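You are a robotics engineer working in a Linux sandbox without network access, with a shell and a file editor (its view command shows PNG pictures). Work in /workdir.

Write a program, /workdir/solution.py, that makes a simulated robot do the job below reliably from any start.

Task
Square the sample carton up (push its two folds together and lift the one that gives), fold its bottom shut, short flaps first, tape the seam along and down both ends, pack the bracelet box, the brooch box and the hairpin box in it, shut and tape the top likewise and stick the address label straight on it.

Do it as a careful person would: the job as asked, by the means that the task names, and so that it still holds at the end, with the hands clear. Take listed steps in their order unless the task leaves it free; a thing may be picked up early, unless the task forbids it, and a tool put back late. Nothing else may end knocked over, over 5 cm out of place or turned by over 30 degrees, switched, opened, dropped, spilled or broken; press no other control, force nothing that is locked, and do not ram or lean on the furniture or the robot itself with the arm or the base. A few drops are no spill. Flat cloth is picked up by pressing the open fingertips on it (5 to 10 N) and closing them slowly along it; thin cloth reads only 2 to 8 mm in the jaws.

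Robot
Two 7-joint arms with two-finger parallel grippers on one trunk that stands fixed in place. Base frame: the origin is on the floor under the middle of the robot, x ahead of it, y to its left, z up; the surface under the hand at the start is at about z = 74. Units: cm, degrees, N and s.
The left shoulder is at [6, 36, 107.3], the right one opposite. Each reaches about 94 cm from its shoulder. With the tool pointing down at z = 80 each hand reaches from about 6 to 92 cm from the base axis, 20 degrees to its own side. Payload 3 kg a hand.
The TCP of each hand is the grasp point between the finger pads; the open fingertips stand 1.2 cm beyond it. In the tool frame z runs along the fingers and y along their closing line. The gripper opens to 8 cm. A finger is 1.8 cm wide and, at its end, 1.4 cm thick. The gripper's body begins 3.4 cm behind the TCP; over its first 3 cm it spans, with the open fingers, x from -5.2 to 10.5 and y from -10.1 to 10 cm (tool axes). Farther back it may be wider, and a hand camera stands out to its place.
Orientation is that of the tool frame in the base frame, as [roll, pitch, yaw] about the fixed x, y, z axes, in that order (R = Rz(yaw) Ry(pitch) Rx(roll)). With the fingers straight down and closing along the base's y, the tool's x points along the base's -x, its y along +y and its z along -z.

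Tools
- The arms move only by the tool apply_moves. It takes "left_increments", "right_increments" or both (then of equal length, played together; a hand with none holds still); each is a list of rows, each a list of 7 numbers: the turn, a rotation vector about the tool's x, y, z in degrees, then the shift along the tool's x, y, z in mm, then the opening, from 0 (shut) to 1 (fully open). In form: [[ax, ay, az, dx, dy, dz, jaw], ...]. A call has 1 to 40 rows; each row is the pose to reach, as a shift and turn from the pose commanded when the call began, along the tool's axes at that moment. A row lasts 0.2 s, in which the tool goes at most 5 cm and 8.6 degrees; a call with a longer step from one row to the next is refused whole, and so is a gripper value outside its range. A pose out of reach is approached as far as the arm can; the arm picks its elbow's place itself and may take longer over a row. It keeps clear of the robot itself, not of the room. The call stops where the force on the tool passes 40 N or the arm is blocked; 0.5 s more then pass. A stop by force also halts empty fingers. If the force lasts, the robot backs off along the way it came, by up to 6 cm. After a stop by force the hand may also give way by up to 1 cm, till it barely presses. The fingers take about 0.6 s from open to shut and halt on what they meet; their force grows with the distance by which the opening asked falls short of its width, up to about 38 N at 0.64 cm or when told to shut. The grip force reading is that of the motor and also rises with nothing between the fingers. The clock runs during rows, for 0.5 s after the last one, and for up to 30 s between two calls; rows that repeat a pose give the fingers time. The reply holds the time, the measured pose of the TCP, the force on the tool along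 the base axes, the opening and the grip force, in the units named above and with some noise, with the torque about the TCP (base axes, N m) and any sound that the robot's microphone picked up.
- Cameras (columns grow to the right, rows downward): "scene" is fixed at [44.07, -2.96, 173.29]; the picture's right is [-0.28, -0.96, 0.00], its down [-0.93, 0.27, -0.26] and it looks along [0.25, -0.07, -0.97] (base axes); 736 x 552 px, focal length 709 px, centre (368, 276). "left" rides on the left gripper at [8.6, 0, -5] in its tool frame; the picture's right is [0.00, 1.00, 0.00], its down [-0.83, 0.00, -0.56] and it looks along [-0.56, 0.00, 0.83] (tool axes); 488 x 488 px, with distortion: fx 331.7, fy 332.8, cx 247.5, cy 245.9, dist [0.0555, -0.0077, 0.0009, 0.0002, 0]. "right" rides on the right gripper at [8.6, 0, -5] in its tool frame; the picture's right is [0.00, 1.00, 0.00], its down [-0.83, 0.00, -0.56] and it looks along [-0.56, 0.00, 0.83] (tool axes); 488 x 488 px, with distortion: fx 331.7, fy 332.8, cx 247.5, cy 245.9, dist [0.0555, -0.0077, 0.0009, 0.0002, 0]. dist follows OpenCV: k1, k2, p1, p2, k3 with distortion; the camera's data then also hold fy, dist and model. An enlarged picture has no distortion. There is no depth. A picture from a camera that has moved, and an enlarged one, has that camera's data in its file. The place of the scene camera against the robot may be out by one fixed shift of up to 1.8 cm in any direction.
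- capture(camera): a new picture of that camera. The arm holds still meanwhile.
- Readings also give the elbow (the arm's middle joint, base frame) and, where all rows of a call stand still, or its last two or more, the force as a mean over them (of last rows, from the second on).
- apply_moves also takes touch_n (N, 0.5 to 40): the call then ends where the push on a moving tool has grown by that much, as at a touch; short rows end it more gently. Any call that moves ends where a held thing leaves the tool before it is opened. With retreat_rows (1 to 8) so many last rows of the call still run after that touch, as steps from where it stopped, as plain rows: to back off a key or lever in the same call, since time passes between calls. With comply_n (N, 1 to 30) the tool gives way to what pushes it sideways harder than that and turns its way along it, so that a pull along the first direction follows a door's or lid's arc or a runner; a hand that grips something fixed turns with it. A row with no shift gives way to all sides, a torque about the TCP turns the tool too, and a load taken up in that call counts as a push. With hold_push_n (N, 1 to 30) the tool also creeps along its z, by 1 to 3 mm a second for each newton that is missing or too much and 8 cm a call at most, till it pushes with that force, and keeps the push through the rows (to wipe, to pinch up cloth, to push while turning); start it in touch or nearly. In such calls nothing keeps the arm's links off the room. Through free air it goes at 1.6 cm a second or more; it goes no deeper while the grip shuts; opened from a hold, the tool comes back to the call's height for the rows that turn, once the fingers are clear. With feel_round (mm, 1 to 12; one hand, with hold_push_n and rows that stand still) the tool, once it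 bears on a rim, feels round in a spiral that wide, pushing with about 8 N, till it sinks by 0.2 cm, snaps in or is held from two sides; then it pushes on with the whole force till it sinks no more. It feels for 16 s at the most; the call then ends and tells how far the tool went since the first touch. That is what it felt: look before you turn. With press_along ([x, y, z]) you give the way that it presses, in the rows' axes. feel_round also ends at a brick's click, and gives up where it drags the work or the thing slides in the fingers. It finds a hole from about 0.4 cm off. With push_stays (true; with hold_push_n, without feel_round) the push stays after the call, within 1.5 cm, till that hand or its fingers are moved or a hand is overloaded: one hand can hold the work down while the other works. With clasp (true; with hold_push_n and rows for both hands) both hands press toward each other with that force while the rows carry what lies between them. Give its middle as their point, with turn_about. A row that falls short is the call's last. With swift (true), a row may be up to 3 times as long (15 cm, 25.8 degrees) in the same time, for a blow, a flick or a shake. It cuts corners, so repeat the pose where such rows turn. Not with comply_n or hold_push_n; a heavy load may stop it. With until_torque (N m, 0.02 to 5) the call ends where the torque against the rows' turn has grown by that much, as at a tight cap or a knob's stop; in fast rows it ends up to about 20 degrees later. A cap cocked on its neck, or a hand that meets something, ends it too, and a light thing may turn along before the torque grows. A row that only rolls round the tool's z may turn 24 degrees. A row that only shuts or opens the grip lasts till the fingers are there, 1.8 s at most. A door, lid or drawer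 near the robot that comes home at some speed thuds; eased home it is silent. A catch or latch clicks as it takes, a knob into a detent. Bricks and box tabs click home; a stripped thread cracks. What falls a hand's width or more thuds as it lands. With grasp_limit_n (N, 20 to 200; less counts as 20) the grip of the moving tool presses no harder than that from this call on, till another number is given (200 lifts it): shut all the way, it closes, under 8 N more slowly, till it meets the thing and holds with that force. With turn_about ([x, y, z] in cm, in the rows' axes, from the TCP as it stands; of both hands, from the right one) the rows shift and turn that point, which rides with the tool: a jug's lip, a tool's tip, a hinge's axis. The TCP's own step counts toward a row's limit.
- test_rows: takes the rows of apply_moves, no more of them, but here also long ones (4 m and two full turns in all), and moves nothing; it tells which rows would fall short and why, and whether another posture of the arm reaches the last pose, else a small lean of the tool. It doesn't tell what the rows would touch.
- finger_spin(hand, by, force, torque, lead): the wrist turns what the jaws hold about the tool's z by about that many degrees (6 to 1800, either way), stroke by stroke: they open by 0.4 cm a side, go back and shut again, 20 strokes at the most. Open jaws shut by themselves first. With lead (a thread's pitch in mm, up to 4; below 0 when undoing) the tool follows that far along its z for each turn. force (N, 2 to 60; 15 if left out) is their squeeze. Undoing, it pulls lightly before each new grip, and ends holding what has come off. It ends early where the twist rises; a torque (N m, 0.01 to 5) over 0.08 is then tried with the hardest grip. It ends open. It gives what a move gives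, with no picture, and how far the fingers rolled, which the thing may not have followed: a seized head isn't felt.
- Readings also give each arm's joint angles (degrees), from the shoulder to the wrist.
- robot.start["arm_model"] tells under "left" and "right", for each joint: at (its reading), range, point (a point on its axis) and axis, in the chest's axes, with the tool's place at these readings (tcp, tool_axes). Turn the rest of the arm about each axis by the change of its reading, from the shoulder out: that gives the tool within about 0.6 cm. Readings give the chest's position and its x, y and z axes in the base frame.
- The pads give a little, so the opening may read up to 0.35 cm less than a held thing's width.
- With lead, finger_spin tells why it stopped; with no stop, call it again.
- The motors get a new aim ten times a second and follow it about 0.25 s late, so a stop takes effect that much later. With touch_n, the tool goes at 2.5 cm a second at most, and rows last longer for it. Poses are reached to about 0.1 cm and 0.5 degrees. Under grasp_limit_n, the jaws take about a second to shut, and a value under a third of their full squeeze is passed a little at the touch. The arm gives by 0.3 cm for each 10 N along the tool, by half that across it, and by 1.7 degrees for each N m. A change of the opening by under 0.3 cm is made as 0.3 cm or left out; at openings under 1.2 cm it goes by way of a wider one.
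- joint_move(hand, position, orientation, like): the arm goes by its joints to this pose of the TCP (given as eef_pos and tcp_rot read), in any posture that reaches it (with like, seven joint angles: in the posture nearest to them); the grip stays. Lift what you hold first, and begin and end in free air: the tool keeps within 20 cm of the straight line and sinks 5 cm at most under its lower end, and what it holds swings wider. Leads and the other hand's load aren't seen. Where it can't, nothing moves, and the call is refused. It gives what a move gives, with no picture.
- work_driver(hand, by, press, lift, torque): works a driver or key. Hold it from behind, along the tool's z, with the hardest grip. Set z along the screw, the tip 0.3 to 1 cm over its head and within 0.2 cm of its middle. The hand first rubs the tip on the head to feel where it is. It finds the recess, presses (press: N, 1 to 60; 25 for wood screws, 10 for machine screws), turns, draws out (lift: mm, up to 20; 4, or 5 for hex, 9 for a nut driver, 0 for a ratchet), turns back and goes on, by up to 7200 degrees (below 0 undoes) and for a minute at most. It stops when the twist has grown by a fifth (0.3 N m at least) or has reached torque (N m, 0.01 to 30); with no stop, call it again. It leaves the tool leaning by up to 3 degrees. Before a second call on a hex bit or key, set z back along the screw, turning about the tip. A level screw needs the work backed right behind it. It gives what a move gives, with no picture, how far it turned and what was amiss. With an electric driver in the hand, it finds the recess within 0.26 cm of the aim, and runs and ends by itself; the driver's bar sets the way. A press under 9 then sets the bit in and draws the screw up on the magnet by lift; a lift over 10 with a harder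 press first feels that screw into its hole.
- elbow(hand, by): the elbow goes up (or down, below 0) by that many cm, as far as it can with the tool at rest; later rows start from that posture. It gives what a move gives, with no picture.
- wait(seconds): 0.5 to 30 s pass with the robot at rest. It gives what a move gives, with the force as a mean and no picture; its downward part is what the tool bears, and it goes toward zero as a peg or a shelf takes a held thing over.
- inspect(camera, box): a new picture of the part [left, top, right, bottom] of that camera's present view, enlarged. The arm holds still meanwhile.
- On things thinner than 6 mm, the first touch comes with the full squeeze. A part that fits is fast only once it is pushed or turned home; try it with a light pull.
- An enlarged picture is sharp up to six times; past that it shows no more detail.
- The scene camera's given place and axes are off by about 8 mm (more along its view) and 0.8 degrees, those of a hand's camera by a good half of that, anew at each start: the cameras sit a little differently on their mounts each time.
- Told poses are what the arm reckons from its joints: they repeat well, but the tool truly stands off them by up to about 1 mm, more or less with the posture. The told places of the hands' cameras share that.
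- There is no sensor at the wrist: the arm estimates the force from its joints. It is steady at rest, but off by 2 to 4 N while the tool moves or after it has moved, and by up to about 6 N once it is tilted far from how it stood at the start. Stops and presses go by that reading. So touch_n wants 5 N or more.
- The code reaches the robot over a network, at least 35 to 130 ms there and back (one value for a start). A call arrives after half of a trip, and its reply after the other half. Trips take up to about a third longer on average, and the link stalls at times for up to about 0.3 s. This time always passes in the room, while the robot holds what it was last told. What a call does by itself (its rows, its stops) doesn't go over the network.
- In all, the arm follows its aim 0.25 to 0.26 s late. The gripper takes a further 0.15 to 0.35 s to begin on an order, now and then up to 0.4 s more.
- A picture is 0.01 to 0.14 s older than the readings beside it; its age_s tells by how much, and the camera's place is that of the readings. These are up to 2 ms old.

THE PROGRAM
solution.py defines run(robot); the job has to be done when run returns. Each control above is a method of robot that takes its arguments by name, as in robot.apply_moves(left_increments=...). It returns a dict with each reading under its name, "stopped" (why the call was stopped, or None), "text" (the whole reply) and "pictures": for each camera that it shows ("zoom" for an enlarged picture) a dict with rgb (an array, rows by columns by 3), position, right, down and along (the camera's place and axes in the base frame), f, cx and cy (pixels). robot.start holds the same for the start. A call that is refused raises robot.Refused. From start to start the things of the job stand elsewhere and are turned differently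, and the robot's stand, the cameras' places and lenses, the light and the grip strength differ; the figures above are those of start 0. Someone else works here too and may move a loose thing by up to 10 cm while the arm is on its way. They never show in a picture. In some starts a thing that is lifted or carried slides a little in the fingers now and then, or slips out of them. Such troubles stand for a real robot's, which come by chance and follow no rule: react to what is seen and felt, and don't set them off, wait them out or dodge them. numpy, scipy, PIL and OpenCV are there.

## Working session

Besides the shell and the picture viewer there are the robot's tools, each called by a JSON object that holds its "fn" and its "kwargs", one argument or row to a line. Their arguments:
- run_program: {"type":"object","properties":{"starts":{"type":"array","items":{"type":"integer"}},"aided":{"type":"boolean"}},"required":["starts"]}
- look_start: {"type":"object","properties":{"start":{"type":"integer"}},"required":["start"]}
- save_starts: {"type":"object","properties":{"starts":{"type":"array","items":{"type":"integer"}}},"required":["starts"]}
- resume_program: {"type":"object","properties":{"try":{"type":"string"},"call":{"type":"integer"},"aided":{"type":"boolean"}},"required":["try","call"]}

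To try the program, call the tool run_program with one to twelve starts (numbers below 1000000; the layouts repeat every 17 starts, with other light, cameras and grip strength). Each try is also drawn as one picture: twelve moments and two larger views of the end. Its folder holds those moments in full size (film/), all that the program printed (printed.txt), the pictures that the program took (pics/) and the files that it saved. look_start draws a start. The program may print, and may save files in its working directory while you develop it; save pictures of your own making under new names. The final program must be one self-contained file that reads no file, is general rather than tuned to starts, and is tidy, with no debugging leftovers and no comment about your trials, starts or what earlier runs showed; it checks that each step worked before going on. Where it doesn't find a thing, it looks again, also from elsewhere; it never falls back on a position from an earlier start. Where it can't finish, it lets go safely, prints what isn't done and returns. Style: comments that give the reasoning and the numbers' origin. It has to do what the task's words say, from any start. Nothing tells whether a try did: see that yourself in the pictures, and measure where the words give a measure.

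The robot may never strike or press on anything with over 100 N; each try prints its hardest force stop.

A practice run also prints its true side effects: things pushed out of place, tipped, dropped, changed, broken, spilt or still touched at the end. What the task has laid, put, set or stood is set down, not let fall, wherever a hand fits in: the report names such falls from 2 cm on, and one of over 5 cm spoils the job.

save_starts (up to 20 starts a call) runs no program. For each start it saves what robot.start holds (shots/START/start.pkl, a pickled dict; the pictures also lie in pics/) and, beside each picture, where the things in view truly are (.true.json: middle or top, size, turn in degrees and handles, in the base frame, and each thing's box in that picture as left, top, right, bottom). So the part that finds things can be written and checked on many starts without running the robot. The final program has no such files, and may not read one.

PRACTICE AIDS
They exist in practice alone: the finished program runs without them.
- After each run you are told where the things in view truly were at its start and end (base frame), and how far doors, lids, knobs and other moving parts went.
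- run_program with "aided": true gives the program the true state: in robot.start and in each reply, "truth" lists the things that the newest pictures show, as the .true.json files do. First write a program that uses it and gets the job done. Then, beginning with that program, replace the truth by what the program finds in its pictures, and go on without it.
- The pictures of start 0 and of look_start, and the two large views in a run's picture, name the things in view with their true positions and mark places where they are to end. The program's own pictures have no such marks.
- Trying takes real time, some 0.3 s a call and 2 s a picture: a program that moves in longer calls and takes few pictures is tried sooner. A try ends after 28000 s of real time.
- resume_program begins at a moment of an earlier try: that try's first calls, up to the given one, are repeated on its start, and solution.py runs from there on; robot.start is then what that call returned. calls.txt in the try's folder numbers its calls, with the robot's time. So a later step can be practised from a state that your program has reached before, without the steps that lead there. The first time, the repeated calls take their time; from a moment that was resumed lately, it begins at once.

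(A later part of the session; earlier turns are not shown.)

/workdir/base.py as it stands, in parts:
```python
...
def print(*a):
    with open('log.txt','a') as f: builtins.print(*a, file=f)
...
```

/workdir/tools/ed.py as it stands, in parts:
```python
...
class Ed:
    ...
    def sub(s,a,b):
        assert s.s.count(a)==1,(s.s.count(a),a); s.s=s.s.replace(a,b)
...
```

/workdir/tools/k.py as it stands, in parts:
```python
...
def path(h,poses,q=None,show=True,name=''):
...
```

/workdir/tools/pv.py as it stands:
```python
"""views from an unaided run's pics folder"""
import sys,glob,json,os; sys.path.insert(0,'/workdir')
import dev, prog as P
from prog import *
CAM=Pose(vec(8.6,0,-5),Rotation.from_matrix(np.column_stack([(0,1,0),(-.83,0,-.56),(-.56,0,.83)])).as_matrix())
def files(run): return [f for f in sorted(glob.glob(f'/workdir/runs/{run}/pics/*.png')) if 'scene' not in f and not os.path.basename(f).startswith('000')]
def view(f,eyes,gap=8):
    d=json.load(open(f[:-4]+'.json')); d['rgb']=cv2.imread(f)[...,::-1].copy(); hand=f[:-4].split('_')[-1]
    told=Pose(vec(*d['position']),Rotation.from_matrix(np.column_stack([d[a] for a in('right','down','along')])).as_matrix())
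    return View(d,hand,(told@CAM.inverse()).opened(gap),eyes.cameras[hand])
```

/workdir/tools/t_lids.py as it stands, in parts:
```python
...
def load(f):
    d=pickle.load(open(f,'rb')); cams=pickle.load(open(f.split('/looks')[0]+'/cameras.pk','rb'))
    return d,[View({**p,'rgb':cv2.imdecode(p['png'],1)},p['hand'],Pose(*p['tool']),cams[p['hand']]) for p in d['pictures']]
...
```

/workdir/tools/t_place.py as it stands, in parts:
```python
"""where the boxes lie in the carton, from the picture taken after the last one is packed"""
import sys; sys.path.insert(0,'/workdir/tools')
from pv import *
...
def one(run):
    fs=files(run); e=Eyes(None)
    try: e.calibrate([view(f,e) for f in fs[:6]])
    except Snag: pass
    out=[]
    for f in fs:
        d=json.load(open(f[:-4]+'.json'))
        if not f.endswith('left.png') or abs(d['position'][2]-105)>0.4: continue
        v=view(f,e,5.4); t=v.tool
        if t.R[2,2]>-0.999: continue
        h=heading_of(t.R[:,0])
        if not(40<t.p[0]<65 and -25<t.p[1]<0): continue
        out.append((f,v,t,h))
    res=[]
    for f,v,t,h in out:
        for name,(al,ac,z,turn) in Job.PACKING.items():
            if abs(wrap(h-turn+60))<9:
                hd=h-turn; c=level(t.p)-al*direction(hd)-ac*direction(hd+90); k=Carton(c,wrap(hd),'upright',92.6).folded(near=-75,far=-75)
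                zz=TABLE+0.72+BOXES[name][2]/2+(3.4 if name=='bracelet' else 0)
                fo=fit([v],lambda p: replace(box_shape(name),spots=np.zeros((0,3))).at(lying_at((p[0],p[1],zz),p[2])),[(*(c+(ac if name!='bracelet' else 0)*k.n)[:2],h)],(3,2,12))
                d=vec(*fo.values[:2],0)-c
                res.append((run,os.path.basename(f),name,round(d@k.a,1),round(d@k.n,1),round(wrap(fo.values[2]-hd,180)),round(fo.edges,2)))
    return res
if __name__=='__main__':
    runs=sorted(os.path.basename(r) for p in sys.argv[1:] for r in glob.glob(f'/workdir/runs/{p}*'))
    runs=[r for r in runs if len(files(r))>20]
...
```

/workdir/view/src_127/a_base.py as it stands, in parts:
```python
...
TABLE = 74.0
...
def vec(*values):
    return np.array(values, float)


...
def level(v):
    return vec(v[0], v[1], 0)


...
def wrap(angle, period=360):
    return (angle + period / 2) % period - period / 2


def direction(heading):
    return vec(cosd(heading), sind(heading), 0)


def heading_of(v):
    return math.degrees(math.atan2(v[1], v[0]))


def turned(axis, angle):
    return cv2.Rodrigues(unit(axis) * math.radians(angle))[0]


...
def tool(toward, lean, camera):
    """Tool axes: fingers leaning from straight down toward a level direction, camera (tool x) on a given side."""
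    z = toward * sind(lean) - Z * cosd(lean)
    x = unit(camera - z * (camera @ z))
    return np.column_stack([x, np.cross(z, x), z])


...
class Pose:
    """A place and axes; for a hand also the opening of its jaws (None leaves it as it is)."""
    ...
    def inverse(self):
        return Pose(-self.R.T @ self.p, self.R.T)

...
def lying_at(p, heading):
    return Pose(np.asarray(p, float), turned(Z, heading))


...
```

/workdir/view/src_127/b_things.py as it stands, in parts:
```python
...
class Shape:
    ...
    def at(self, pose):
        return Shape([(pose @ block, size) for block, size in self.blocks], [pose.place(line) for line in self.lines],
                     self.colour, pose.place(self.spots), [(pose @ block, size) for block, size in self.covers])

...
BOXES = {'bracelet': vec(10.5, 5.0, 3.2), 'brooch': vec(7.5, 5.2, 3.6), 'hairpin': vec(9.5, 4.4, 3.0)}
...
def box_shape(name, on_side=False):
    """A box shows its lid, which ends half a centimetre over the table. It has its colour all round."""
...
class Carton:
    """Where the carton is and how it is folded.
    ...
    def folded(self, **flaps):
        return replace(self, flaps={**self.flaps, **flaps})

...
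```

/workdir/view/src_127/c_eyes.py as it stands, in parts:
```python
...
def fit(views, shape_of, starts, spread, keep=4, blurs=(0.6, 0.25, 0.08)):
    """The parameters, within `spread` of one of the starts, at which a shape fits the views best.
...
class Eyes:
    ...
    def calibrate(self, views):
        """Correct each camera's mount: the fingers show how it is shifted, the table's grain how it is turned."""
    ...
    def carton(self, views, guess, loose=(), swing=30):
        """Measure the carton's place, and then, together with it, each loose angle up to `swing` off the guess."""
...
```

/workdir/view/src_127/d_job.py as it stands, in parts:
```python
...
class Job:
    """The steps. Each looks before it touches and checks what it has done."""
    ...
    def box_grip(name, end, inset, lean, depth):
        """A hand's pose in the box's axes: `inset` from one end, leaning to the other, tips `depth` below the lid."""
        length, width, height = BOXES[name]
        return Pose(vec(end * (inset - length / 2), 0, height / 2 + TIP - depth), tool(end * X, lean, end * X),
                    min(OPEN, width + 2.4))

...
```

```bash
cd /workdir && cat > tools/t_held.py <<'E'
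"""the box in the jaws just before it is lowered into the carton, and where it lands"""
import sys; sys.path.insert(0,'/workdir/tools')
from pv import *
from multiprocessing import Pool
def one(run):
    fs=files(run); e=Eyes(None)
    try: e.calibrate([view(f,e) for f in fs[:6]])
    except Snag: pass
    res=[]
    for i,f in enumerate(fs[:-2]):
        if not(f.endswith('left.png') and fs[i+1].endswith('right.png') and fs[i+2].endswith('left.png')): continue
        d=json.load(open(fs[i+2][:-4]+'.json'))
        if abs(d['position'][2]-105)>0.4: continue
        t=view(fs[i+2],e,5.4).tool; h=heading_of(t.R[:,0])
        if t.R[2,2]>-0.999 or not(40<t.p[0]<65 and -25<t.p[1]<0): continue
        for name,(al,ac,z,turn) in Job.PACKING.items():
            if abs(wrap(h-turn+60))<9:
                w=BOXES[name][1]; v=view(f,e,w); r=view(fs[i+1],e); after=view(fs[i+2],e,w+.5)
                grip=Job.box_grip(name,1,*((4.0, 0, 1.9) if name == 'bracelet' else (1.3, 20, 1.2)))
                def pose(p): return v.tool@Pose(vec(p[0],0,p[1]),turned(Y,p[2]))@grip.inverse()
                fo=fit([v,r],lambda p: box_shape(name).at(pose(p)),[(0,0,0),(0,0,-20)],(1.5,1,15))
                hd=h-turn; c=level(t.p)-al*direction(hd)-ac*direction(hd+90); k=Carton(c,wrap(hd),'upright',92.6).folded(near=-75,far=-75)
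                k2=e.carton([after],k)
                zz=TABLE+0.95+BOXES[name][2]/2+(3.4 if name=='bracelet' else 0)
                f2=fit([after],lambda p: replace(box_shape(name),spots=np.zeros((0,3))).at(lying_at((p[0],p[1],zz),p[2])),[(*(c+(ac if name!='bracelet' else 0)*k.n)[:2],h)],(3,2,12))
                dd=vec(*f2.values[:2],0)-k2.c
                res.append((name,run,os.path.basename(f),'held',fo.values.round(2),'e%.2f'%fo.edges,'carton moved %.2f %.2f %.1f'%((k2.c-c)@k.a,(k2.c-c)@k.n,k2.heading-k.heading),'lands %.1f %.1f'%(dd@k.a,dd@k.n)))
    return res
if __name__=='__main__':
    runs=sorted(os.path.basename(r) for p in sys.argv[1:] for r in glob.glob(f'/workdir/runs/{p}*'))
    runs=[r for r in runs if len(files(r))>20]
    R=sum(Pool(2).map(one,runs),[])
    for n in ('brooch','hairpin'):
        for r in R:
            if r[0]==n: print(*r)
E
time python3 tools/t_held.py 127 126
```

```text
brooch 126_start169 324_left.png held [-0.12  0.19 -2.25] e0.62 carton moved 0.01 -0.12 -0.9 lands 0.5 -2.4
brooch 126_start170 286_left.png held [-0.06  0.19 -2.32] e0.63 carton moved -0.10 -0.07 -0.1 lands 0.6 -2.2
brooch 126_start171 343_left.png held [-0.09  0.22 -2.16] e0.61 carton moved 0.06 -0.01 -0.3 lands 0.6 -2.4
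brooch 126_start172 338_left.png held [-0.08  0.22 -1.74] e0.61 carton moved 0.04 -0.07 -0.2 lands 0.3 -2.4
brooch 126_start173 316_left.png held [-0.02  0.21 -2.15] e0.63 carton moved 0.04 0.04 -0.1 lands 0.4 -2.2
brooch 126_start174 281_left.png held [ 0.05  0.18 -2.17] e0.64 carton moved 0.06 -0.11 -0.0 lands 0.4 -2.2
brooch 126_start175 296_left.png held [-0.06  0.27 -6.98] e0.67 carton moved 0.02 -0.01 -0.2 lands 1.0 -2.2
brooch 126_start176 326_left.png held [-0.11  0.23 -5.39] e0.67 carton moved -0.09 -0.01 0.4 lands 0.8 -2.2
brooch 126_start177 339_left.png held [-0.1   0.17 -0.4 ] e0.69 carton moved 0.06 -0.02 0.0 lands 0.4 -2.3
brooch 126_start178 314_left.png held [-0.05  0.14 -1.67] e0.62 carton moved 0.09 -0.13 -0.4 lands 0.4 -2.3
brooch 126_start179 269_left.png held [-0.06  0.2  -0.96] e0.66 carton moved 0.02 -0.06 -0.6 lands 0.4 -2.3
brooch 126_start180 285_left.png held [-0.01  0.14 -1.97] e0.62 carton moved 0.26 -0.13 -0.4 lands 0.3 -2.3
brooch 127_start181 297_left.png held [-0.04  0.15 -1.28] e0.63 carton moved -0.01 -0.02 -0.6 lands 0.5 -2.2
brooch 127_start182 314_left.png held [-0.08  0.16 -1.52] e0.62 carton moved 0.13 -0.04 0.0 lands 0.4 -2.3
brooch 127_start183 324_left.png held [-0.2   0.48  1.86] e0.60 carton moved -0.02 -0.05 -0.1 lands 0.5 -2.4
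brooch 127_start184 272_left.png held [-0.12  0.18 -1.61] e0.64 carton moved 0.10 -0.03 0.1 lands 0.4 -2.2
brooch 127_start185 285_left.png held [-0.06  0.21 -0.72] e0.59 carton moved 0.03 -0.17 -0.3 lands 0.4 -2.2
brooch 127_start186 375_left.png held [ 0.    0.25 -0.4 ] e0.63 carton moved -0.06 0.07 -0.6 lands 0.6 -2.4
brooch 127_start187 287_left.png held [-0.11  0.13 -2.96] e0.65 carton moved -0.04 -0.08 -0.1 lands 0.6 -2.3
brooch 127_start188 315_left.png held [-0.03  0.16 -2.47] e0.64 carton moved 0.05 -0.15 0.1 lands 0.4 -2.2
brooch 127_start189 449_left.png held [-0.04  0.15 -2.03] e0.77 carton moved 0.05 -0.13 0.1 lands 0.8 -2.1
brooch 127_start190 305_left.png held [-0.08  0.23 -2.86] e0.63 carton moved 0.05 -0.07 -0.1 lands 0.6 -2.2
brooch 127_start191 284_left.png held [-0.02  0.21  0.06] e0.63 carton moved 0.00 -0.14 -0.3 lands 0.6 -2.2
brooch 127_start192 306_left.png held [-0.1   0.22 -1.31] e0.63 carton moved -0.15 -0.01 0.1 lands 0.9 -2.2
hairpin 126_start169 392_left.png held [-0.5   1.13  7.5 ] e0.52 carton moved -0.13 0.12 0.2 lands -0.4 2.7
hairpin 126_start170 307_left.png held [-0.09  0.16 -0.12] e0.58 carton moved -0.24 0.20 0.7 lands -0.3 2.7
hairpin 126_start171 363_left.png held [-0.03  0.2  -0.84] e0.65 carton moved -0.12 0.00 0.0 lands -0.4 2.8
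hairpin 126_start172 358_left.png held [-0.01  0.17 -1.19] e0.68 carton moved -0.13 0.16 0.3 lands -0.1 2.7
hairpin 126_start173 337_left.png held [ 0.01  0.14 -1.35] e0.75 carton moved -0.35 0.18 0.2 lands 0.0 2.8
hairpin 126_start175 376_left.png held [-0.07  0.14  0.16] e0.73 carton moved -0.01 0.04 0.4 lands -0.6 2.8
hairpin 126_start176 347_left.png held [-0.04  0.25 -2.56] e0.71 carton moved -0.23 0.07 0.2 lands -0.3 2.8
hairpin 126_start177 360_left.png held [-0.47  1.57 12.68] e0.48 carton moved -0.17 0.03 0.5 lands -0.4 2.8
hairpin 126_start178 334_left.png held [ 0.02  0.11 -0.52] e0.72 carton moved -0.17 0.21 0.4 lands -0.4 2.7
hairpin 126_start179 290_left.png held [-0.57  1.52 10.9 ] e0.44 carton moved -0.33 0.25 -0.1 lands -0.2 2.7
hairpin 126_start180 311_left.png held [-0.01  0.18 -0.92] e0.62 carton moved -0.18 0.11 -0.2 lands -0.4 2.7
hairpin 127_start181 318_left.png held [-0.08  0.16  0.1 ] e0.67 carton moved -0.16 0.04 -0.0 lands -0.2 2.9
hairpin 127_start182 335_left.png held [-0.02  0.17  0.02] e0.64 carton moved 0.33 0.08 1.1 lands -1.2 2.7
hairpin 127_start183 345_left.png held [-0.01  0.19 -0.16] e0.63 carton moved -0.20 0.18 0.5 lands -0.4 2.8
hairpin 127_start184 293_left.png held [-0.51  1.69 13.7 ] e0.52 carton moved -0.39 -0.01 0.1 lands -0.1 2.8
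hairpin 127_start185 314_left.png held [-0.07  0.17 -0.27] e0.67 carton moved -0.25 0.15 -0.1 lands -0.3 2.7
hairpin 127_start186 418_left.png held [-0.04  0.21 -0.14] e0.72 carton moved -0.12 0.19 0.6 lands -0.3 2.7
hairpin 127_start187 308_left.png held [-0.01  0.17 -0.76] e0.65 carton moved -0.43 0.15 -0.0 lands -0.0 2.8
hairpin 127_start188 335_left.png held [-0.51  1.85 13.82] e0.42 carton moved -0.14 0.16 0.0 lands -0.5 2.8
hairpin 127_start189 468_left.png held [-0.52  1.64 11.54] e0.53 carton moved 0.05 0.16 0.5 lands 0.1 3.0
hairpin 127_start190 326_left.png held [-0.07  0.21 -0.98] e0.72 carton moved -0.13 0.13 0.5 lands -0.4 2.8
hairpin 127_start191 305_left.png held [-0.04  0.23 -0.18] e0.64 carton moved -0.19 0.12 0.4 lands -0.4 2.7
hairpin 127_start192 327_left.png held [-0.49  1.54 10.22] e0.49 carton moved -0.34 0.19 0.5 lands -0.2 2.7
real	1m25.634s
user	2m42.699s
sys	0m6.124s
```

```bash
cd /workdir && cat tools/ed.py && PYTHONPATH=tools python3 - <<'E'
from ed import Ed
with Ed('d_job') as f:
    f.sub("""    PACKING = {'brooch': (1.9, -2.0, 80.8, 194), 'hairpin': (-2.9, 2.4, 80.8, 10), 'bracelet': (0, 1.25, 81.0, -90)}
""","""    # The hairpin box's lower end comes down 0.4 cm past the edge of the bottom's short flap, so that it cannot catch.
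    PACKING = {'brooch': (1.9, -2.0, 80.8, 194), 'hairpin': (-2.45, 2.45, 80.8, 10), 'bracelet': (0, 1.25, 81.0, -90)}
""")
    f.sub("So all stay about 1 cm clear of the short flaps,","So all stay 0.5 cm or more clear of the short flaps,")
E
python3 -c "import dev" && cp solution.py view/solution_127.py && cp prog.py solution.py && awk 'length>120' solution.py && diff view/solution_127.py solution.py; cp -r src view/src_128
```

```text
"""tiny edit helper: with Ed('d_job') as f: f.sub(a,b)"""
class Ed:
    def __init__(s,n): s.p=n if '/' in n else f'/workdir/src/{n}.py'; s.s=open(s.p).read()
    def __enter__(s): return s
    def __exit__(s,t,*a):
        if t is None: open(s.p,'w').write(s.s)
    def sub(s,a,b):
        assert s.s.count(a)==1,(s.s.count(a),a); s.s=s.s.replace(a,b)
    def span(s,a,b,new):
        assert s.s.count(a)==1,(s.s.count(a),a); i=s.s.index(a); j=s.s.index(b,i) if b else len(s.s); s.s=s.s[:i]+new+s.s[j:]
1098c1098,1099
<     PACKING = {'brooch': (1.9, -2.0, 80.8, 194), 'hairpin': (-2.9, 2.4, 80.8, 10), 'bracelet': (0, 1.25, 81.0, -90)}
---
>     # The hairpin box's lower end comes down 0.4 cm past the edge of the bottom's short flap, so that it cannot catch.
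>     PACKING = {'brooch': (1.9, -2.0, 80.8, 194), 'hairpin': (-2.45, 2.45, 80.8, 10), 'bracelet': (0, 1.25, 81.0, -90)}
1390c1391
<         So all stay about 1 cm clear of the short flaps, which swing down past level when they are creased.
---
>         So all stay 0.5 cm or more clear of the short flaps, which swing down past level when they are creased.
```

{"fn": "run_program", "kwargs": {
  "starts": [193,194,195,196,197,198,199,200,201,202,203,204]
}}

```text
start 193: the program ran to its end; ended at 1005 s after 434 calls; force stops 0; side effects: none; picture: runs/128_start193/film.png
truly, at the start (base frame, cm): bracelet box middle [60.3, -10.1, 75.6], turned -139.0 degrees; sample carton inside top [67.1, -30.3, 81.8], turned -111.0 degrees; brooch box middle [48.7, -9.7, 75.8], turned -76.0 degrees; hairpin box middle [56.6, 13.1, 75.5], turned -44.0 degrees; address label middle [85.1, -2.9, 81.5], turned -95.0 degrees; sample carton back bottom flap middle [57.5, -42.6, 75.1], turned to 0.0 degrees (shut 90.0, open 0.0); sample carton right bottom flap middle [56.6, -46.0, 74.4], turned to -0.0 degrees (shut 90.0, open 0.0); sample carton front bottom flap middle [63.0, -28.7, 74.2], turned to 0.0 degrees (shut 90.0, open 0.0); sample carton back wall middle [65.5, -45.8, 75.1], turned to 178.0 degrees (shut 90.0, open 0.0); sample carton left bottom flap middle [64.6, -25.5, 74.8], turned to 0.0 degrees (shut 90.0, open 0.0); sample carton right wall middle [64.2, -49.0, 74.4], turned to 2.0 degrees (shut 90.0, open 0.0); sample carton left wall middle [72.3, -28.5, 74.8], turned to 2.0 degrees (shut 90.0, open 0.0); sample carton back top flap middle [73.6, -48.9, 75.1], turned to 0.0 degrees (shut 90.0, open 0.0); sample carton right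 top flap middle [71.9, -52.0, 74.4], turned to -0.0 degrees (shut 90.0, open 0.0); label feeder middle [87.7, -3.2, 77.7], turned -95.0 degrees; sample carton front top flap middle [79.1, -35.0, 74.2], turned to 0.0 degrees (shut 90.0, open 0.0)
truly, at the end (base frame, cm): sample carton middle [54.9, -12.7, 79.0], turned -59.0 degrees; address label middle [51.5, -14.7, 84.0], turned -150.0 degrees; sample carton right top flap middle [52.1, -23.4, 83.2], turned to 94.0 degrees (shut 90.0, open 0.0); sample carton back top flap middle [45.3, -19.2, 83.8], turned to 90.3 degrees (shut 90.0, open 0.0); sample carton right wall middle [54.1, -26.6, 79.0], turned to 87.4 degrees (shut 90.0, open 0.0); sample carton back wall middle [42.0, -21.1, 79.0], turned to 92.6 degrees (shut 90.0, open 0.0); sample carton front top flap middle [51.6, -14.7, 83.8], turned to 90.5 degrees (shut 90.0, open 0.0); sample carton left top flap middle [44.8, -10.5, 82.9], turned to 97.5 degrees (shut 90.0, open 0.0)
truly, parts that move: sample carton back bottom flap turns from 90 (shut) to 0 (open) degrees: 0 at the start, -7.4 to 90.4 on the way, 89.9 at the end; sample carton right bottom flap turns from 90 (shut) to 0 (open) degrees: -0 at the start, -0 to 157.6 on the way, 89.7 at the end; sample carton front bottom flap turns from 90 (shut) to 0 (open) degrees: 0 at the start, -0.3 to 90.3 on the way, 90 at the end; sample carton back wall turns from 90 (shut) to 0 (open) degrees: 178 at the start, 72.6 to 178 on the way, 92.6 at the end; sample carton left bottom flap turns from 90 (shut) to 0 (open) degrees: 0 at the start, 0 to 148.2 on the way, 89.7 at the end; sample carton right wall turns from 90 (shut) to 0 (open) degrees: 2 at the start, 2 to 107.4 on the way, 87.4 at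 the end; sample carton left wall turns from 90 (shut) to 0 (open) degrees: 2 at the start, 2 to 107.4 on the way, 87.4 at the end; sample carton back top flap turns from 90 (shut) to 0 (open) degrees: 0 at the start, -148.8 to 90.4 on the way, 90.3 at the end
The carton is packed, taped and labelled.

start 194: the program ran to its end; ended at 1059 s after 452 calls; force stops 1, the hardest at 47 N; side effects: none; picture: runs/128_start194/film.png
truly, at the start (base frame, cm): bracelet box middle [76.1, 2.2, 75.6], turned -4.0 degrees; sample carton inside top [72.1, -25.5, 81.8], turned -102.0 degrees; brooch box middle [81.3, 18.9, 75.8], turned 95.0 degrees; hairpin box middle [53.8, -6.1, 75.5], turned -114.0 degrees; address label middle [89.1, 1.3, 81.5], turned -115.0 degrees; sample carton back bottom flap middle [64.5, -39.2, 75.1], turned to 0.0 degrees (shut 90.0, open 0.0); sample carton right bottom flap middle [64.1, -42.7, 74.4], turned to -0.0 degrees (shut 90.0, open 0.0); sample carton front bottom flap middle [67.7, -24.6, 74.2], turned to 0.0 degrees (shut 90.0, open 0.0); sample carton left bottom flap middle [68.9, -21.2, 74.8], turned to 0.0 degrees (shut 90.0, open 0.0); sample carton back wall middle [72.9, -41.1, 75.1], turned to 178.0 degrees (shut 90.0, open 0.0); sample carton right wall middle [72.2, -44.5, 74.4], turned to 2.0 degrees (shut 90.0, open 0.0); sample carton left wall middle [76.9, -23.0, 74.8], turned to 2.0 degrees (shut 90.0, open 0.0); label feeder middle [91.5, 0.2, 77.7], turned -115.0 degrees; sample carton back top flap middle [81.4, -42.9, 75.1], turned to 0.0 degrees (shut 90.0, open 0.0); blue tape gun middle [73.5, -59.7, 76.9], turned 5.0 degrees
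truly, at the end (base frame, cm): sample carton middle [60.6, -10.6, 79.0], turned -59.0 degrees; address label middle [57.3, -12.7, 84.0], turned -149.0 degrees; sample carton right top flap middle [57.9, -21.3, 82.9], turned to 97.9 degrees (shut 90.0, open 0.0); sample carton back top flap middle [51.0, -17.2, 83.8], turned to 90.4 degrees (shut 90.0, open 0.0); sample carton right wall middle [60.0, -24.4, 79.0], turned to 87.4 degrees (shut 90.0, open 0.0); sample carton back wall middle [47.8, -19.1, 79.0], turned to 92.6 degrees (shut 90.0, open 0.0); sample carton front top flap middle [57.3, -12.6, 83.8], turned to 90.4 degrees (shut 90.0, open 0.0); sample carton left top flap middle [50.5, -8.5, 83.0], turned to 95.7 degrees (shut 90.0, open 0.0)
truly, parts that move: sample carton back bottom flap turns from 90 (shut) to 0 (open) degrees: 0 at the start, -6.7 to 90.7 on the way, 90 at the end; sample carton right bottom flap turns from 90 (shut) to 0 (open) degrees: -0 at the start, -0.1 to 165.5 on the way, 89.7 at the end; sample carton front bottom flap turns from 90 (shut) to 0 (open) degrees: 0 at the start, -0.5 to 90.6 on the way, 90 at the end; sample carton left bottom flap turns from 90 (shut) to 0 (open) degrees: 0 at the start, 0 to 142.6 on the way, 89.7 at the end; sample carton back wall turns from 90 (shut) to 0 (open) degrees: 178 at the start, 72.9 to 178 on the way, 92.6 at the end; sample carton right wall turns from 90 (shut) to 0 (open) degrees: 2 at the start, 2 to 107.1 on the way, 87.4 at the end; sample carton left wall turns from 90 (shut) to 0 (open) degrees: 2 at the start, 2 to 107.1 on the way, 87.4 at the end; sample carton back top flap turns from 90 (shut) to 0 (open) degrees: 0 at the start, -148.8 to 90.5 on the way, 90.4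 at the end
Setback: stopped in row 6 (right hand): the force on the tool passed its limit at 47 N (the readings are from after the stop); the commanded pose is now the measured one
The carton is packed, taped and labelled.

start 195: the program ran to its end; ended at 1088 s after 467 calls; force stops 0; side effects: none; picture: runs/128_start195/film.png
truly, at the start (base frame, cm): sample carton middle [57.3, -29.7, 74.2], turned -55.0 degrees; bracelet box middle [47.2, -10.7, 75.6], turned 102.0 degrees; sample carton inside top [53.8, -32.1, 81.8], turned -55.0 degrees; brooch box middle [65.1, 2.0, 75.8], turned 123.0 degrees; hairpin box middle [50.5, -0.1, 75.5], turned 126.0 degrees; address label middle [77.3, 0.7, 81.5], turned -115.0 degrees; label feeder middle [79.7, -0.4, 77.7], turned -115.0 degrees; sample carton left bottom flap middle [48.5, -31.6, 74.8], turned to 0.0 degrees (shut 90.0, open 0.0); sample carton front bottom flap middle [50.2, -34.7, 74.2], turned to 0.0 degrees (shut 90.0, open 0.0); sample carton left wall middle [55.3, -26.9, 74.8], turned to 2.0 degrees (shut 90.0, open 0.0); sample carton left top flap middle [62.0, -22.1, 74.8], turned to 0.0 degrees (shut 90.0, open 0.0); sample carton back bottom flap middle [58.7, -47.0, 75.1], turned to 0.0 degrees (shut 90.0, open 0.0); sample carton front top flap middle [64.4, -24.8, 74.2], turned to 0.0 degrees (shut 90.0, open 0.0); sample carton back wall middle [65.8, -42.0, 75.1], turned to 178.0 degrees (shut 90.0, open 0.0); sample carton back top flap middle [72.9, -37.1, 75.1], turned to 0.0 degrees (shut 90.0, open 0.0)
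truly, at the end (base frame, cm): sample carton middle [60.6, -11.3, 79.0], turned -59.0 degrees; address label middle [57.3, -13.1, 84.0], turned -149.0 degrees; sample carton right top flap middle [57.8, -21.9, 83.0], turned to 96.2 degrees (shut 90.0, open 0.0); sample carton back top flap middle [51.0, -17.7, 83.8], turned to 90.4 degrees (shut 90.0, open 0.0); sample carton right wall middle [59.9, -25.1, 79.0], turned to 87.4 degrees (shut 90.0, open 0.0); sample carton back wall middle [47.7, -19.7, 79.0], turned to 92.6 degrees (shut 90.0, open 0.0); sample carton front top flap middle [57.3, -13.2, 83.8], turned to 90.4 degrees (shut 90.0, open 0.0); sample carton left top flap middle [50.5, -9.0, 83.1], turned to 94.7 degrees (shut 90.0, open 0.0); blue tape gun middle [57.8, -73.6, 76.9], turned 6.0 degrees
truly, parts that move: sample carton left bottom flap turns from 90 (shut) to 0 (open) degrees: 0 at the start, 0 to 145 on the way, 89.7 at the end; sample carton front bottom flap turns from 90 (shut) to 0 (open) degrees: 0 at the start, -0.3 to 90.4 on the way, 90 at the end; sample carton left wall turns from 90 (shut) to 0 (open) degrees: 2 at the start, 2 to 106.7 on the way, 87.4 at the end; sample carton left top flap turns from 90 (shut) to 0 (open) degrees: 0 at the start, -1 to 155.5 on the way, 94.7 at the end; sample carton back bottom flap turns from 90 (shut) to 0 (open) degrees: 0 at the start, -7.5 to 90.6 on the way, 90 at the end; sample carton front top flap turns from 90 (shut) to 0 (open) degrees: 0 at the start, -138.1 to 90.5 on the way, 90.4 at the end; sample carton back wall turns from 90 (shut) to 0 (open) degrees: 178 at the start, 73.3 to 178 on the way, 92.6 at the end; sample carton back top flap turns from 90 (shut) to 0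 (open) degrees: 0 at the start, -148.3 to 90.5 on the way, 90.4 at the end
Setback: the right camera could not be calibrated on the table
The carton is packed, taped and labelled.

start 196: the program ran to its end; ended at 947 s after 414 calls; force stops 0; side effects: none; picture: runs/128_start196/film.png
truly, at the start (base frame, cm): bracelet box middle [67.8, -0.3, 75.6], turned -85.0 degrees; sample carton inside top [72.3, -15.2, 81.8], turned -159.0 degrees; brooch box middle [64.7, 12.2, 75.8], turned 116.0 degrees; hairpin box middle [65.9, 22.2, 75.5], turned -113.0 degrees; address label middle [91.0, 11.4, 81.5], turned -78.0 degrees; sample carton back bottom flap middle [56.7, -16.4, 75.1], turned to 0.0 degrees (shut 90.0, open 0.0); sample carton back wall middle [59.8, -24.5, 75.1], turned to 178.0 degrees (shut 90.0, open 0.0); sample carton right bottom flap middle [53.6, -18.1, 74.4], turned to -0.0 degrees (shut 90.0, open 0.0); sample carton back top flap middle [62.9, -32.5, 75.1], turned to 0.0 degrees (shut 90.0, open 0.0); sample carton front bottom flap middle [70.7, -11.0, 74.2], turned to 0.0 degrees (shut 90.0, open 0.0); sample carton left bottom flap middle [74.1, -10.2, 74.8], turned to 0.0 degrees (shut 90.0, open 0.0); sample carton left wall middle [77.1, -17.8, 74.8], turned to 2.0 degrees (shut 90.0, open 0.0); sample carton front top flap middle [76.9, -27.2, 74.2], turned to 0.0 degrees (shut 90.0, open 0.0); sample carton left top flap middle [80.0, -25.5, 74.8], turned to 0.0 degrees (shut 90.0, open 0.0)
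truly, at the end (base frame, cm): sample carton middle [60.6, -10.3, 79.0], turned -58.0 degrees; address label middle [57.3, -12.7, 84.0], turned -148.0 degrees; sample carton right top flap middle [58.0, -21.0, 83.0], turned to 95.6 degrees (shut 90.0, open 0.0); sample carton back top flap middle [51.1, -17.0, 83.8], turned to 90.4 degrees (shut 90.0, open 0.0); sample carton right wall middle [60.2, -24.2, 79.0], turned to 87.4 degrees (shut 90.0, open 0.0); sample carton back wall middle [47.9, -19.0, 79.0], turned to 92.6 degrees (shut 90.0, open 0.0); sample carton front top flap middle [57.3, -12.4, 83.8], turned to 90.4 degrees (shut 90.0, open 0.0); sample carton left top flap middle [50.5, -8.3, 83.1], turned to 94.3 degrees (shut 90.0, open 0.0)
truly, parts that move: sample carton back bottom flap turns from 90 (shut) to 0 (open) degrees: 0 at the start, -6.6 to 90.6 on the way, 90 at the end; sample carton back wall turns from 90 (shut) to 0 (open) degrees: 178 at the start, 72.9 to 178 on the way, 92.6 at the end; sample carton right bottom flap turns from 90 (shut) to 0 (open) degrees: -0 at the start, -0.1 to 166.8 on the way, 89.9 at the end; sample carton back top flap turns from 90 (shut) to 0 (open) degrees: 0 at the start, -149.4 to 90.5 on the way, 90.4 at the end; sample carton front bottom flap turns from 90 (shut) to 0 (open) degrees: 0 at the start, -0.5 to 90.5 on the way, 90 at the end; sample carton left bottom flap turns from 90 (shut) to 0 (open) degrees: 0 at the start, 0 to 140.7 on the way, 89.7 at the end; sample carton left wall turns from 90 (shut) to 0 (open) degrees: 2 at the start, 2 to 107.1 on the way, 87.4 at the end; sample carton front top flap turns from 90 (shut) to 0 (open) degrees: 0 at the start, -138.8 to 90.4 on the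 way, 90.4 at the end
The carton is packed, taped and labelled.

start 197: the program ran to its end; ended at 977 s after 425 calls; force stops 0; side effects: none; picture: runs/128_start197/film.png
truly, at the start (base frame, cm): bracelet box middle [73.5, -1.5, 75.6], turned -75.0 degrees; sample carton inside top [60.4, -25.1, 81.8], turned -94.0 degrees; brooch box middle [65.2, 13.9, 75.8], turned -99.0 degrees; hairpin box middle [51.2, -7.2, 75.5], turned 92.0 degrees; address label middle [84.9, 8.6, 81.5], turned -89.0 degrees; sample carton back bottom flap middle [55.0, -39.7, 75.1], turned to 0.0 degrees (shut 90.0, open 0.0); sample carton back wall middle [63.6, -40.3, 75.1], turned to 178.0 degrees (shut 90.0, open 0.0); sample carton front bottom flap middle [56.0, -24.8, 74.2], turned to 0.0 degrees (shut 90.0, open 0.0); sample carton left bottom flap middle [56.6, -21.3, 74.8], turned to 0.0 degrees (shut 90.0, open 0.0); sample carton back top flap middle [72.2, -40.9, 75.1], turned to 0.0 degrees (shut 90.0, open 0.0); sample carton left wall middle [64.8, -21.9, 74.8], turned to 2.0 degrees (shut 90.0, open 0.0); label feeder middle [87.5, 8.7, 77.7], turned -89.0 degrees; blue tape gun middle [61.2, -59.4, 76.9], turned 14.0 degrees; sample carton front top flap middle [73.2, -25.9, 74.2], turned to 0.0 degrees (shut 90.0, open 0.0); sample carton left top flap middle [73.1, -22.4, 74.8], turned to 0.0 degrees (shut 90.0, open 0.0)
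truly, at the end (base frame, cm): sample carton middle [60.8, -10.7, 79.0], turned -59.0 degrees; address label middle [57.6, -12.9, 84.0], turned -149.0 degrees; sample carton right top flap middle [58.1, -21.3, 83.1], turned to 94.2 degrees (shut 90.0, open 0.0); sample carton back top flap middle [51.3, -17.2, 83.8], turned to 90.3 degrees (shut 90.0, open 0.0); sample carton right wall middle [60.2, -24.5, 79.0], turned to 87.4 degrees (shut 90.0, open 0.0); blue tape gun middle [61.3, -59.4, 76.9], turned 14.0 degrees; sample carton back wall middle [48.0, -19.2, 79.0], turned to 92.6 degrees (shut 90.0, open 0.0); sample carton front top flap middle [57.5, -12.7, 83.8], turned to 90.4 degrees (shut 90.0, open 0.0); sample carton left top flap middle [50.7, -8.5, 83.0], turned to 96.4 degrees (shut 90.0, open 0.0)
truly, parts that move: sample carton back bottom flap turns from 90 (shut) to 0 (open) degrees: 0 at the start, -7 to 90.4 on the way, 90 at the end; sample carton back wall turns from 90 (shut) to 0 (open) degrees: 178 at the start, 72.9 to 178 on the way, 92.6 at the end; sample carton front bottom flap turns from 90 (shut) to 0 (open) degrees: 0 at the start, -0.3 to 90.3 on the way, 90 at the end; sample carton left bottom flap turns from 90 (shut) to 0 (open) degrees: 0 at the start, 0 to 149.4 on the way, 89.7 at the end; sample carton back top flap turns from 90 (shut) to 0 (open) degrees: 0 at the start, -150.5 to 90.5 on the way, 90.3 at the end; sample carton left wall turns from 90 (shut) to 0 (open) degrees: 2 at the start, 2 to 107.1 on the way, 87.4 at the end; sample carton front top flap turns from 90 (shut) to 0 (open) degrees: 0 at the start, -139.1 to 90.5 on the way, 90.4 at the end; sample carton left top flap turns from 90 (shut) to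 0 (open) degrees: 0 at the start, -1.1 to 158.4 on the way, 96.4 at the end
The carton is packed, taped and labelled.

start 198: the program ran to its end; ended at 932 s after 410 calls; force stops 0; side effects: none; picture: runs/128_start198/film.png
truly, at the start (base frame, cm): sample carton middle [76.6, -21.5, 74.2], turned -99.0 degrees; bracelet box middle [74.1, -0.4, 75.6], turned -32.0 degrees; sample carton inside top [72.4, -20.9, 81.8], turned -99.0 degrees; brooch box middle [62.7, -3.1, 75.8], turned 94.0 degrees; hairpin box middle [73.9, 14.4, 75.5], turned -169.0 degrees; address label middle [88.4, 9.3, 81.5], turned -98.0 degrees; sample carton back bottom flap middle [65.8, -35.1, 75.1], turned to 0.0 degrees (shut 90.0, open 0.0); sample carton front bottom flap middle [68.0, -20.2, 74.2], turned to 0.0 degrees (shut 90.0, open 0.0); sample carton left bottom flap middle [69.0, -16.8, 74.8], turned to 0.0 degrees (shut 90.0, open 0.0); sample carton right bottom flap middle [65.6, -38.6, 74.4], turned to -0.0 degrees (shut 90.0, open 0.0); sample carton back wall middle [74.3, -36.4, 75.1], turned to 178.0 degrees (shut 90.0, open 0.0); sample carton left wall middle [77.1, -18.1, 74.8], turned to 2.0 degrees (shut 90.0, open 0.0)
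truly, at the end (base frame, cm): sample carton middle [61.3, -10.2, 79.0], turned -58.0 degrees; address label middle [58.2, -12.5, 84.0], turned -148.0 degrees; sample carton right top flap middle [58.8, -21.0, 83.0], turned to 95.6 degrees (shut 90.0, open 0.0); sample carton back top flap middle [51.9, -17.0, 83.8], turned to 90.4 degrees (shut 90.0, open 0.0); sample carton back wall middle [48.7, -19.0, 79.0], turned to 92.6 degrees (shut 90.0, open 0.0); sample carton right wall middle [61.0, -24.1, 79.0], turned to 87.4 degrees (shut 90.0, open 0.0); sample carton front top flap middle [58.1, -12.3, 83.8], turned to 90.4 degrees (shut 90.0, open 0.0); sample carton left top flap middle [51.2, -8.3, 83.1], turned to 94.3 degrees (shut 90.0, open 0.0)
truly, parts that move: sample carton back bottom flap turns from 90 (shut) to 0 (open) degrees: 0 at the start, -6.9 to 90.6 on the way, 90 at the end; sample carton front bottom flap turns from 90 (shut) to 0 (open) degrees: 0 at the start, -0.4 to 90.4 on the way, 90 at the end; sample carton left bottom flap turns from 90 (shut) to 0 (open) degrees: 0 at the start, 0 to 143.1 on the way, 89.7 at the end; sample carton right bottom flap turns from 90 (shut) to 0 (open) degrees: -0 at the start, -0.1 to 164.2 on the way, 89.7 at the end; sample carton back wall turns from 90 (shut) to 0 (open) degrees: 178 at the start, 72.3 to 178 on the way, 92.6 at the end; sample carton left wall turns from 90 (shut) to 0 (open) degrees: 2 at the start, 2 to 107.7 on the way, 87.4 at the end; sample carton right wall turns from 90 (shut) to 0 (open) degrees: 2 at the start, 2 to 107.7 on the way, 87.4 at the end; sample carton right top flap turns from 90 (shut) to 0 (open) degrees: -0 at the start, -0 to 155.8 on the way, 95.6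 at the end
The carton is packed, taped and labelled.

start 199: the program ran to its end; ended at 950 s after 407 calls; force stops 0; side effects: none; picture: runs/128_start199/film.png
truly, at the start (base frame, cm): sample carton middle [63.1, -24.3, 74.2], turned -62.0 degrees; bracelet box middle [67.3, -3.8, 75.6], turned -69.0 degrees; sample carton inside top [59.4, -26.3, 81.8], turned -62.0 degrees; brooch box middle [59.4, 14.4, 75.8], turned -2.0 degrees; hairpin box middle [71.6, 16.2, 75.5], turned -143.0 degrees; address label middle [88.0, 6.0, 81.5], turned -62.0 degrees; sample carton left bottom flap middle [54.2, -25.1, 74.8], turned to 0.0 degrees (shut 90.0, open 0.0); sample carton front bottom flap middle [55.5, -28.4, 74.2], turned to 0.0 degrees (shut 90.0, open 0.0); sample carton left wall middle [61.5, -21.2, 74.8], turned to 2.0 degrees (shut 90.0, open 0.0); sample carton back bottom flap middle [62.6, -41.6, 75.1], turned to 0.0 degrees (shut 90.0, open 0.0); sample carton left top flap middle [68.7, -17.3, 74.8], turned to 0.0 degrees (shut 90.0, open 0.0); sample carton back wall middle [70.2, -37.5, 75.1], turned to 178.0 degrees (shut 90.0, open 0.0); sample carton front top flap middle [70.7, -20.2, 74.2], turned to 0.0 degrees (shut 90.0, open 0.0); sample carton back top flap middle [77.8, -33.4, 75.1], turned to 0.0 degrees (shut 90.0, open 0.0)
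truly, at the end (base frame, cm): sample carton middle [60.9, -10.6, 79.0], turned -58.0 degrees; address label middle [58.0, -13.1, 84.0], turned -148.0 degrees; sample carton right top flap middle [58.4, -21.3, 83.1], turned to 95.4 degrees (shut 90.0, open 0.0); sample carton back top flap middle [51.5, -17.3, 83.8], turned to 90.4 degrees (shut 90.0, open 0.0); sample carton right wall middle [60.5, -24.5, 79.0], turned to 87.4 degrees (shut 90.0, open 0.0); sample carton back wall middle [48.2, -19.3, 79.0], turned to 92.6 degrees (shut 90.0, open 0.0); sample carton front top flap middle [57.7, -12.6, 83.8], turned to 90.4 degrees (shut 90.0, open 0.0); sample carton left top flap middle [50.8, -8.6, 83.1], turned to 95.0 degrees (shut 90.0, open 0.0)
truly, parts that move: sample carton left bottom flap turns from 90 (shut) to 0 (open) degrees: 0 at the start, 0 to 148 on the way, 89.7 at the end; sample carton front bottom flap turns from 90 (shut) to 0 (open) degrees: 0 at the start, -0.5 to 90.4 on the way, 90 at the end; sample carton left wall turns from 90 (shut) to 0 (open) degrees: 2 at the start, 2 to 107.2 on the way, 87.4 at the end; sample carton back bottom flap turns from 90 (shut) to 0 (open) degrees: 0 at the start, -7 to 90.6 on the way, 90 at the end; sample carton left top flap turns from 90 (shut) to 0 (open) degrees: 0 at the start, -0.9 to 156.2 on the way, 95 at the end; sample carton back wall turns from 90 (shut) to 0 (open) degrees: 178 at the start, 72.8 to 178 on the way, 92.6 at the end; sample carton front top flap turns from 90 (shut) to 0 (open) degrees: 0 at the start, -138.6 to 90.5 on the way, 90.4 at the end; sample carton back top flap turns from 90 (shut) to 0 (open) degrees: 0 at the start, -148 to 90.5 on the way, 90.4 at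 the end
The carton is packed, taped and labelled.

start 200: the program ran to its end; ended at 1134 s after 448 calls; force stops 0; side effects: sample hairpin on the floor; sample hairpin was dropped, not set down; picture: runs/128_start200/film.png
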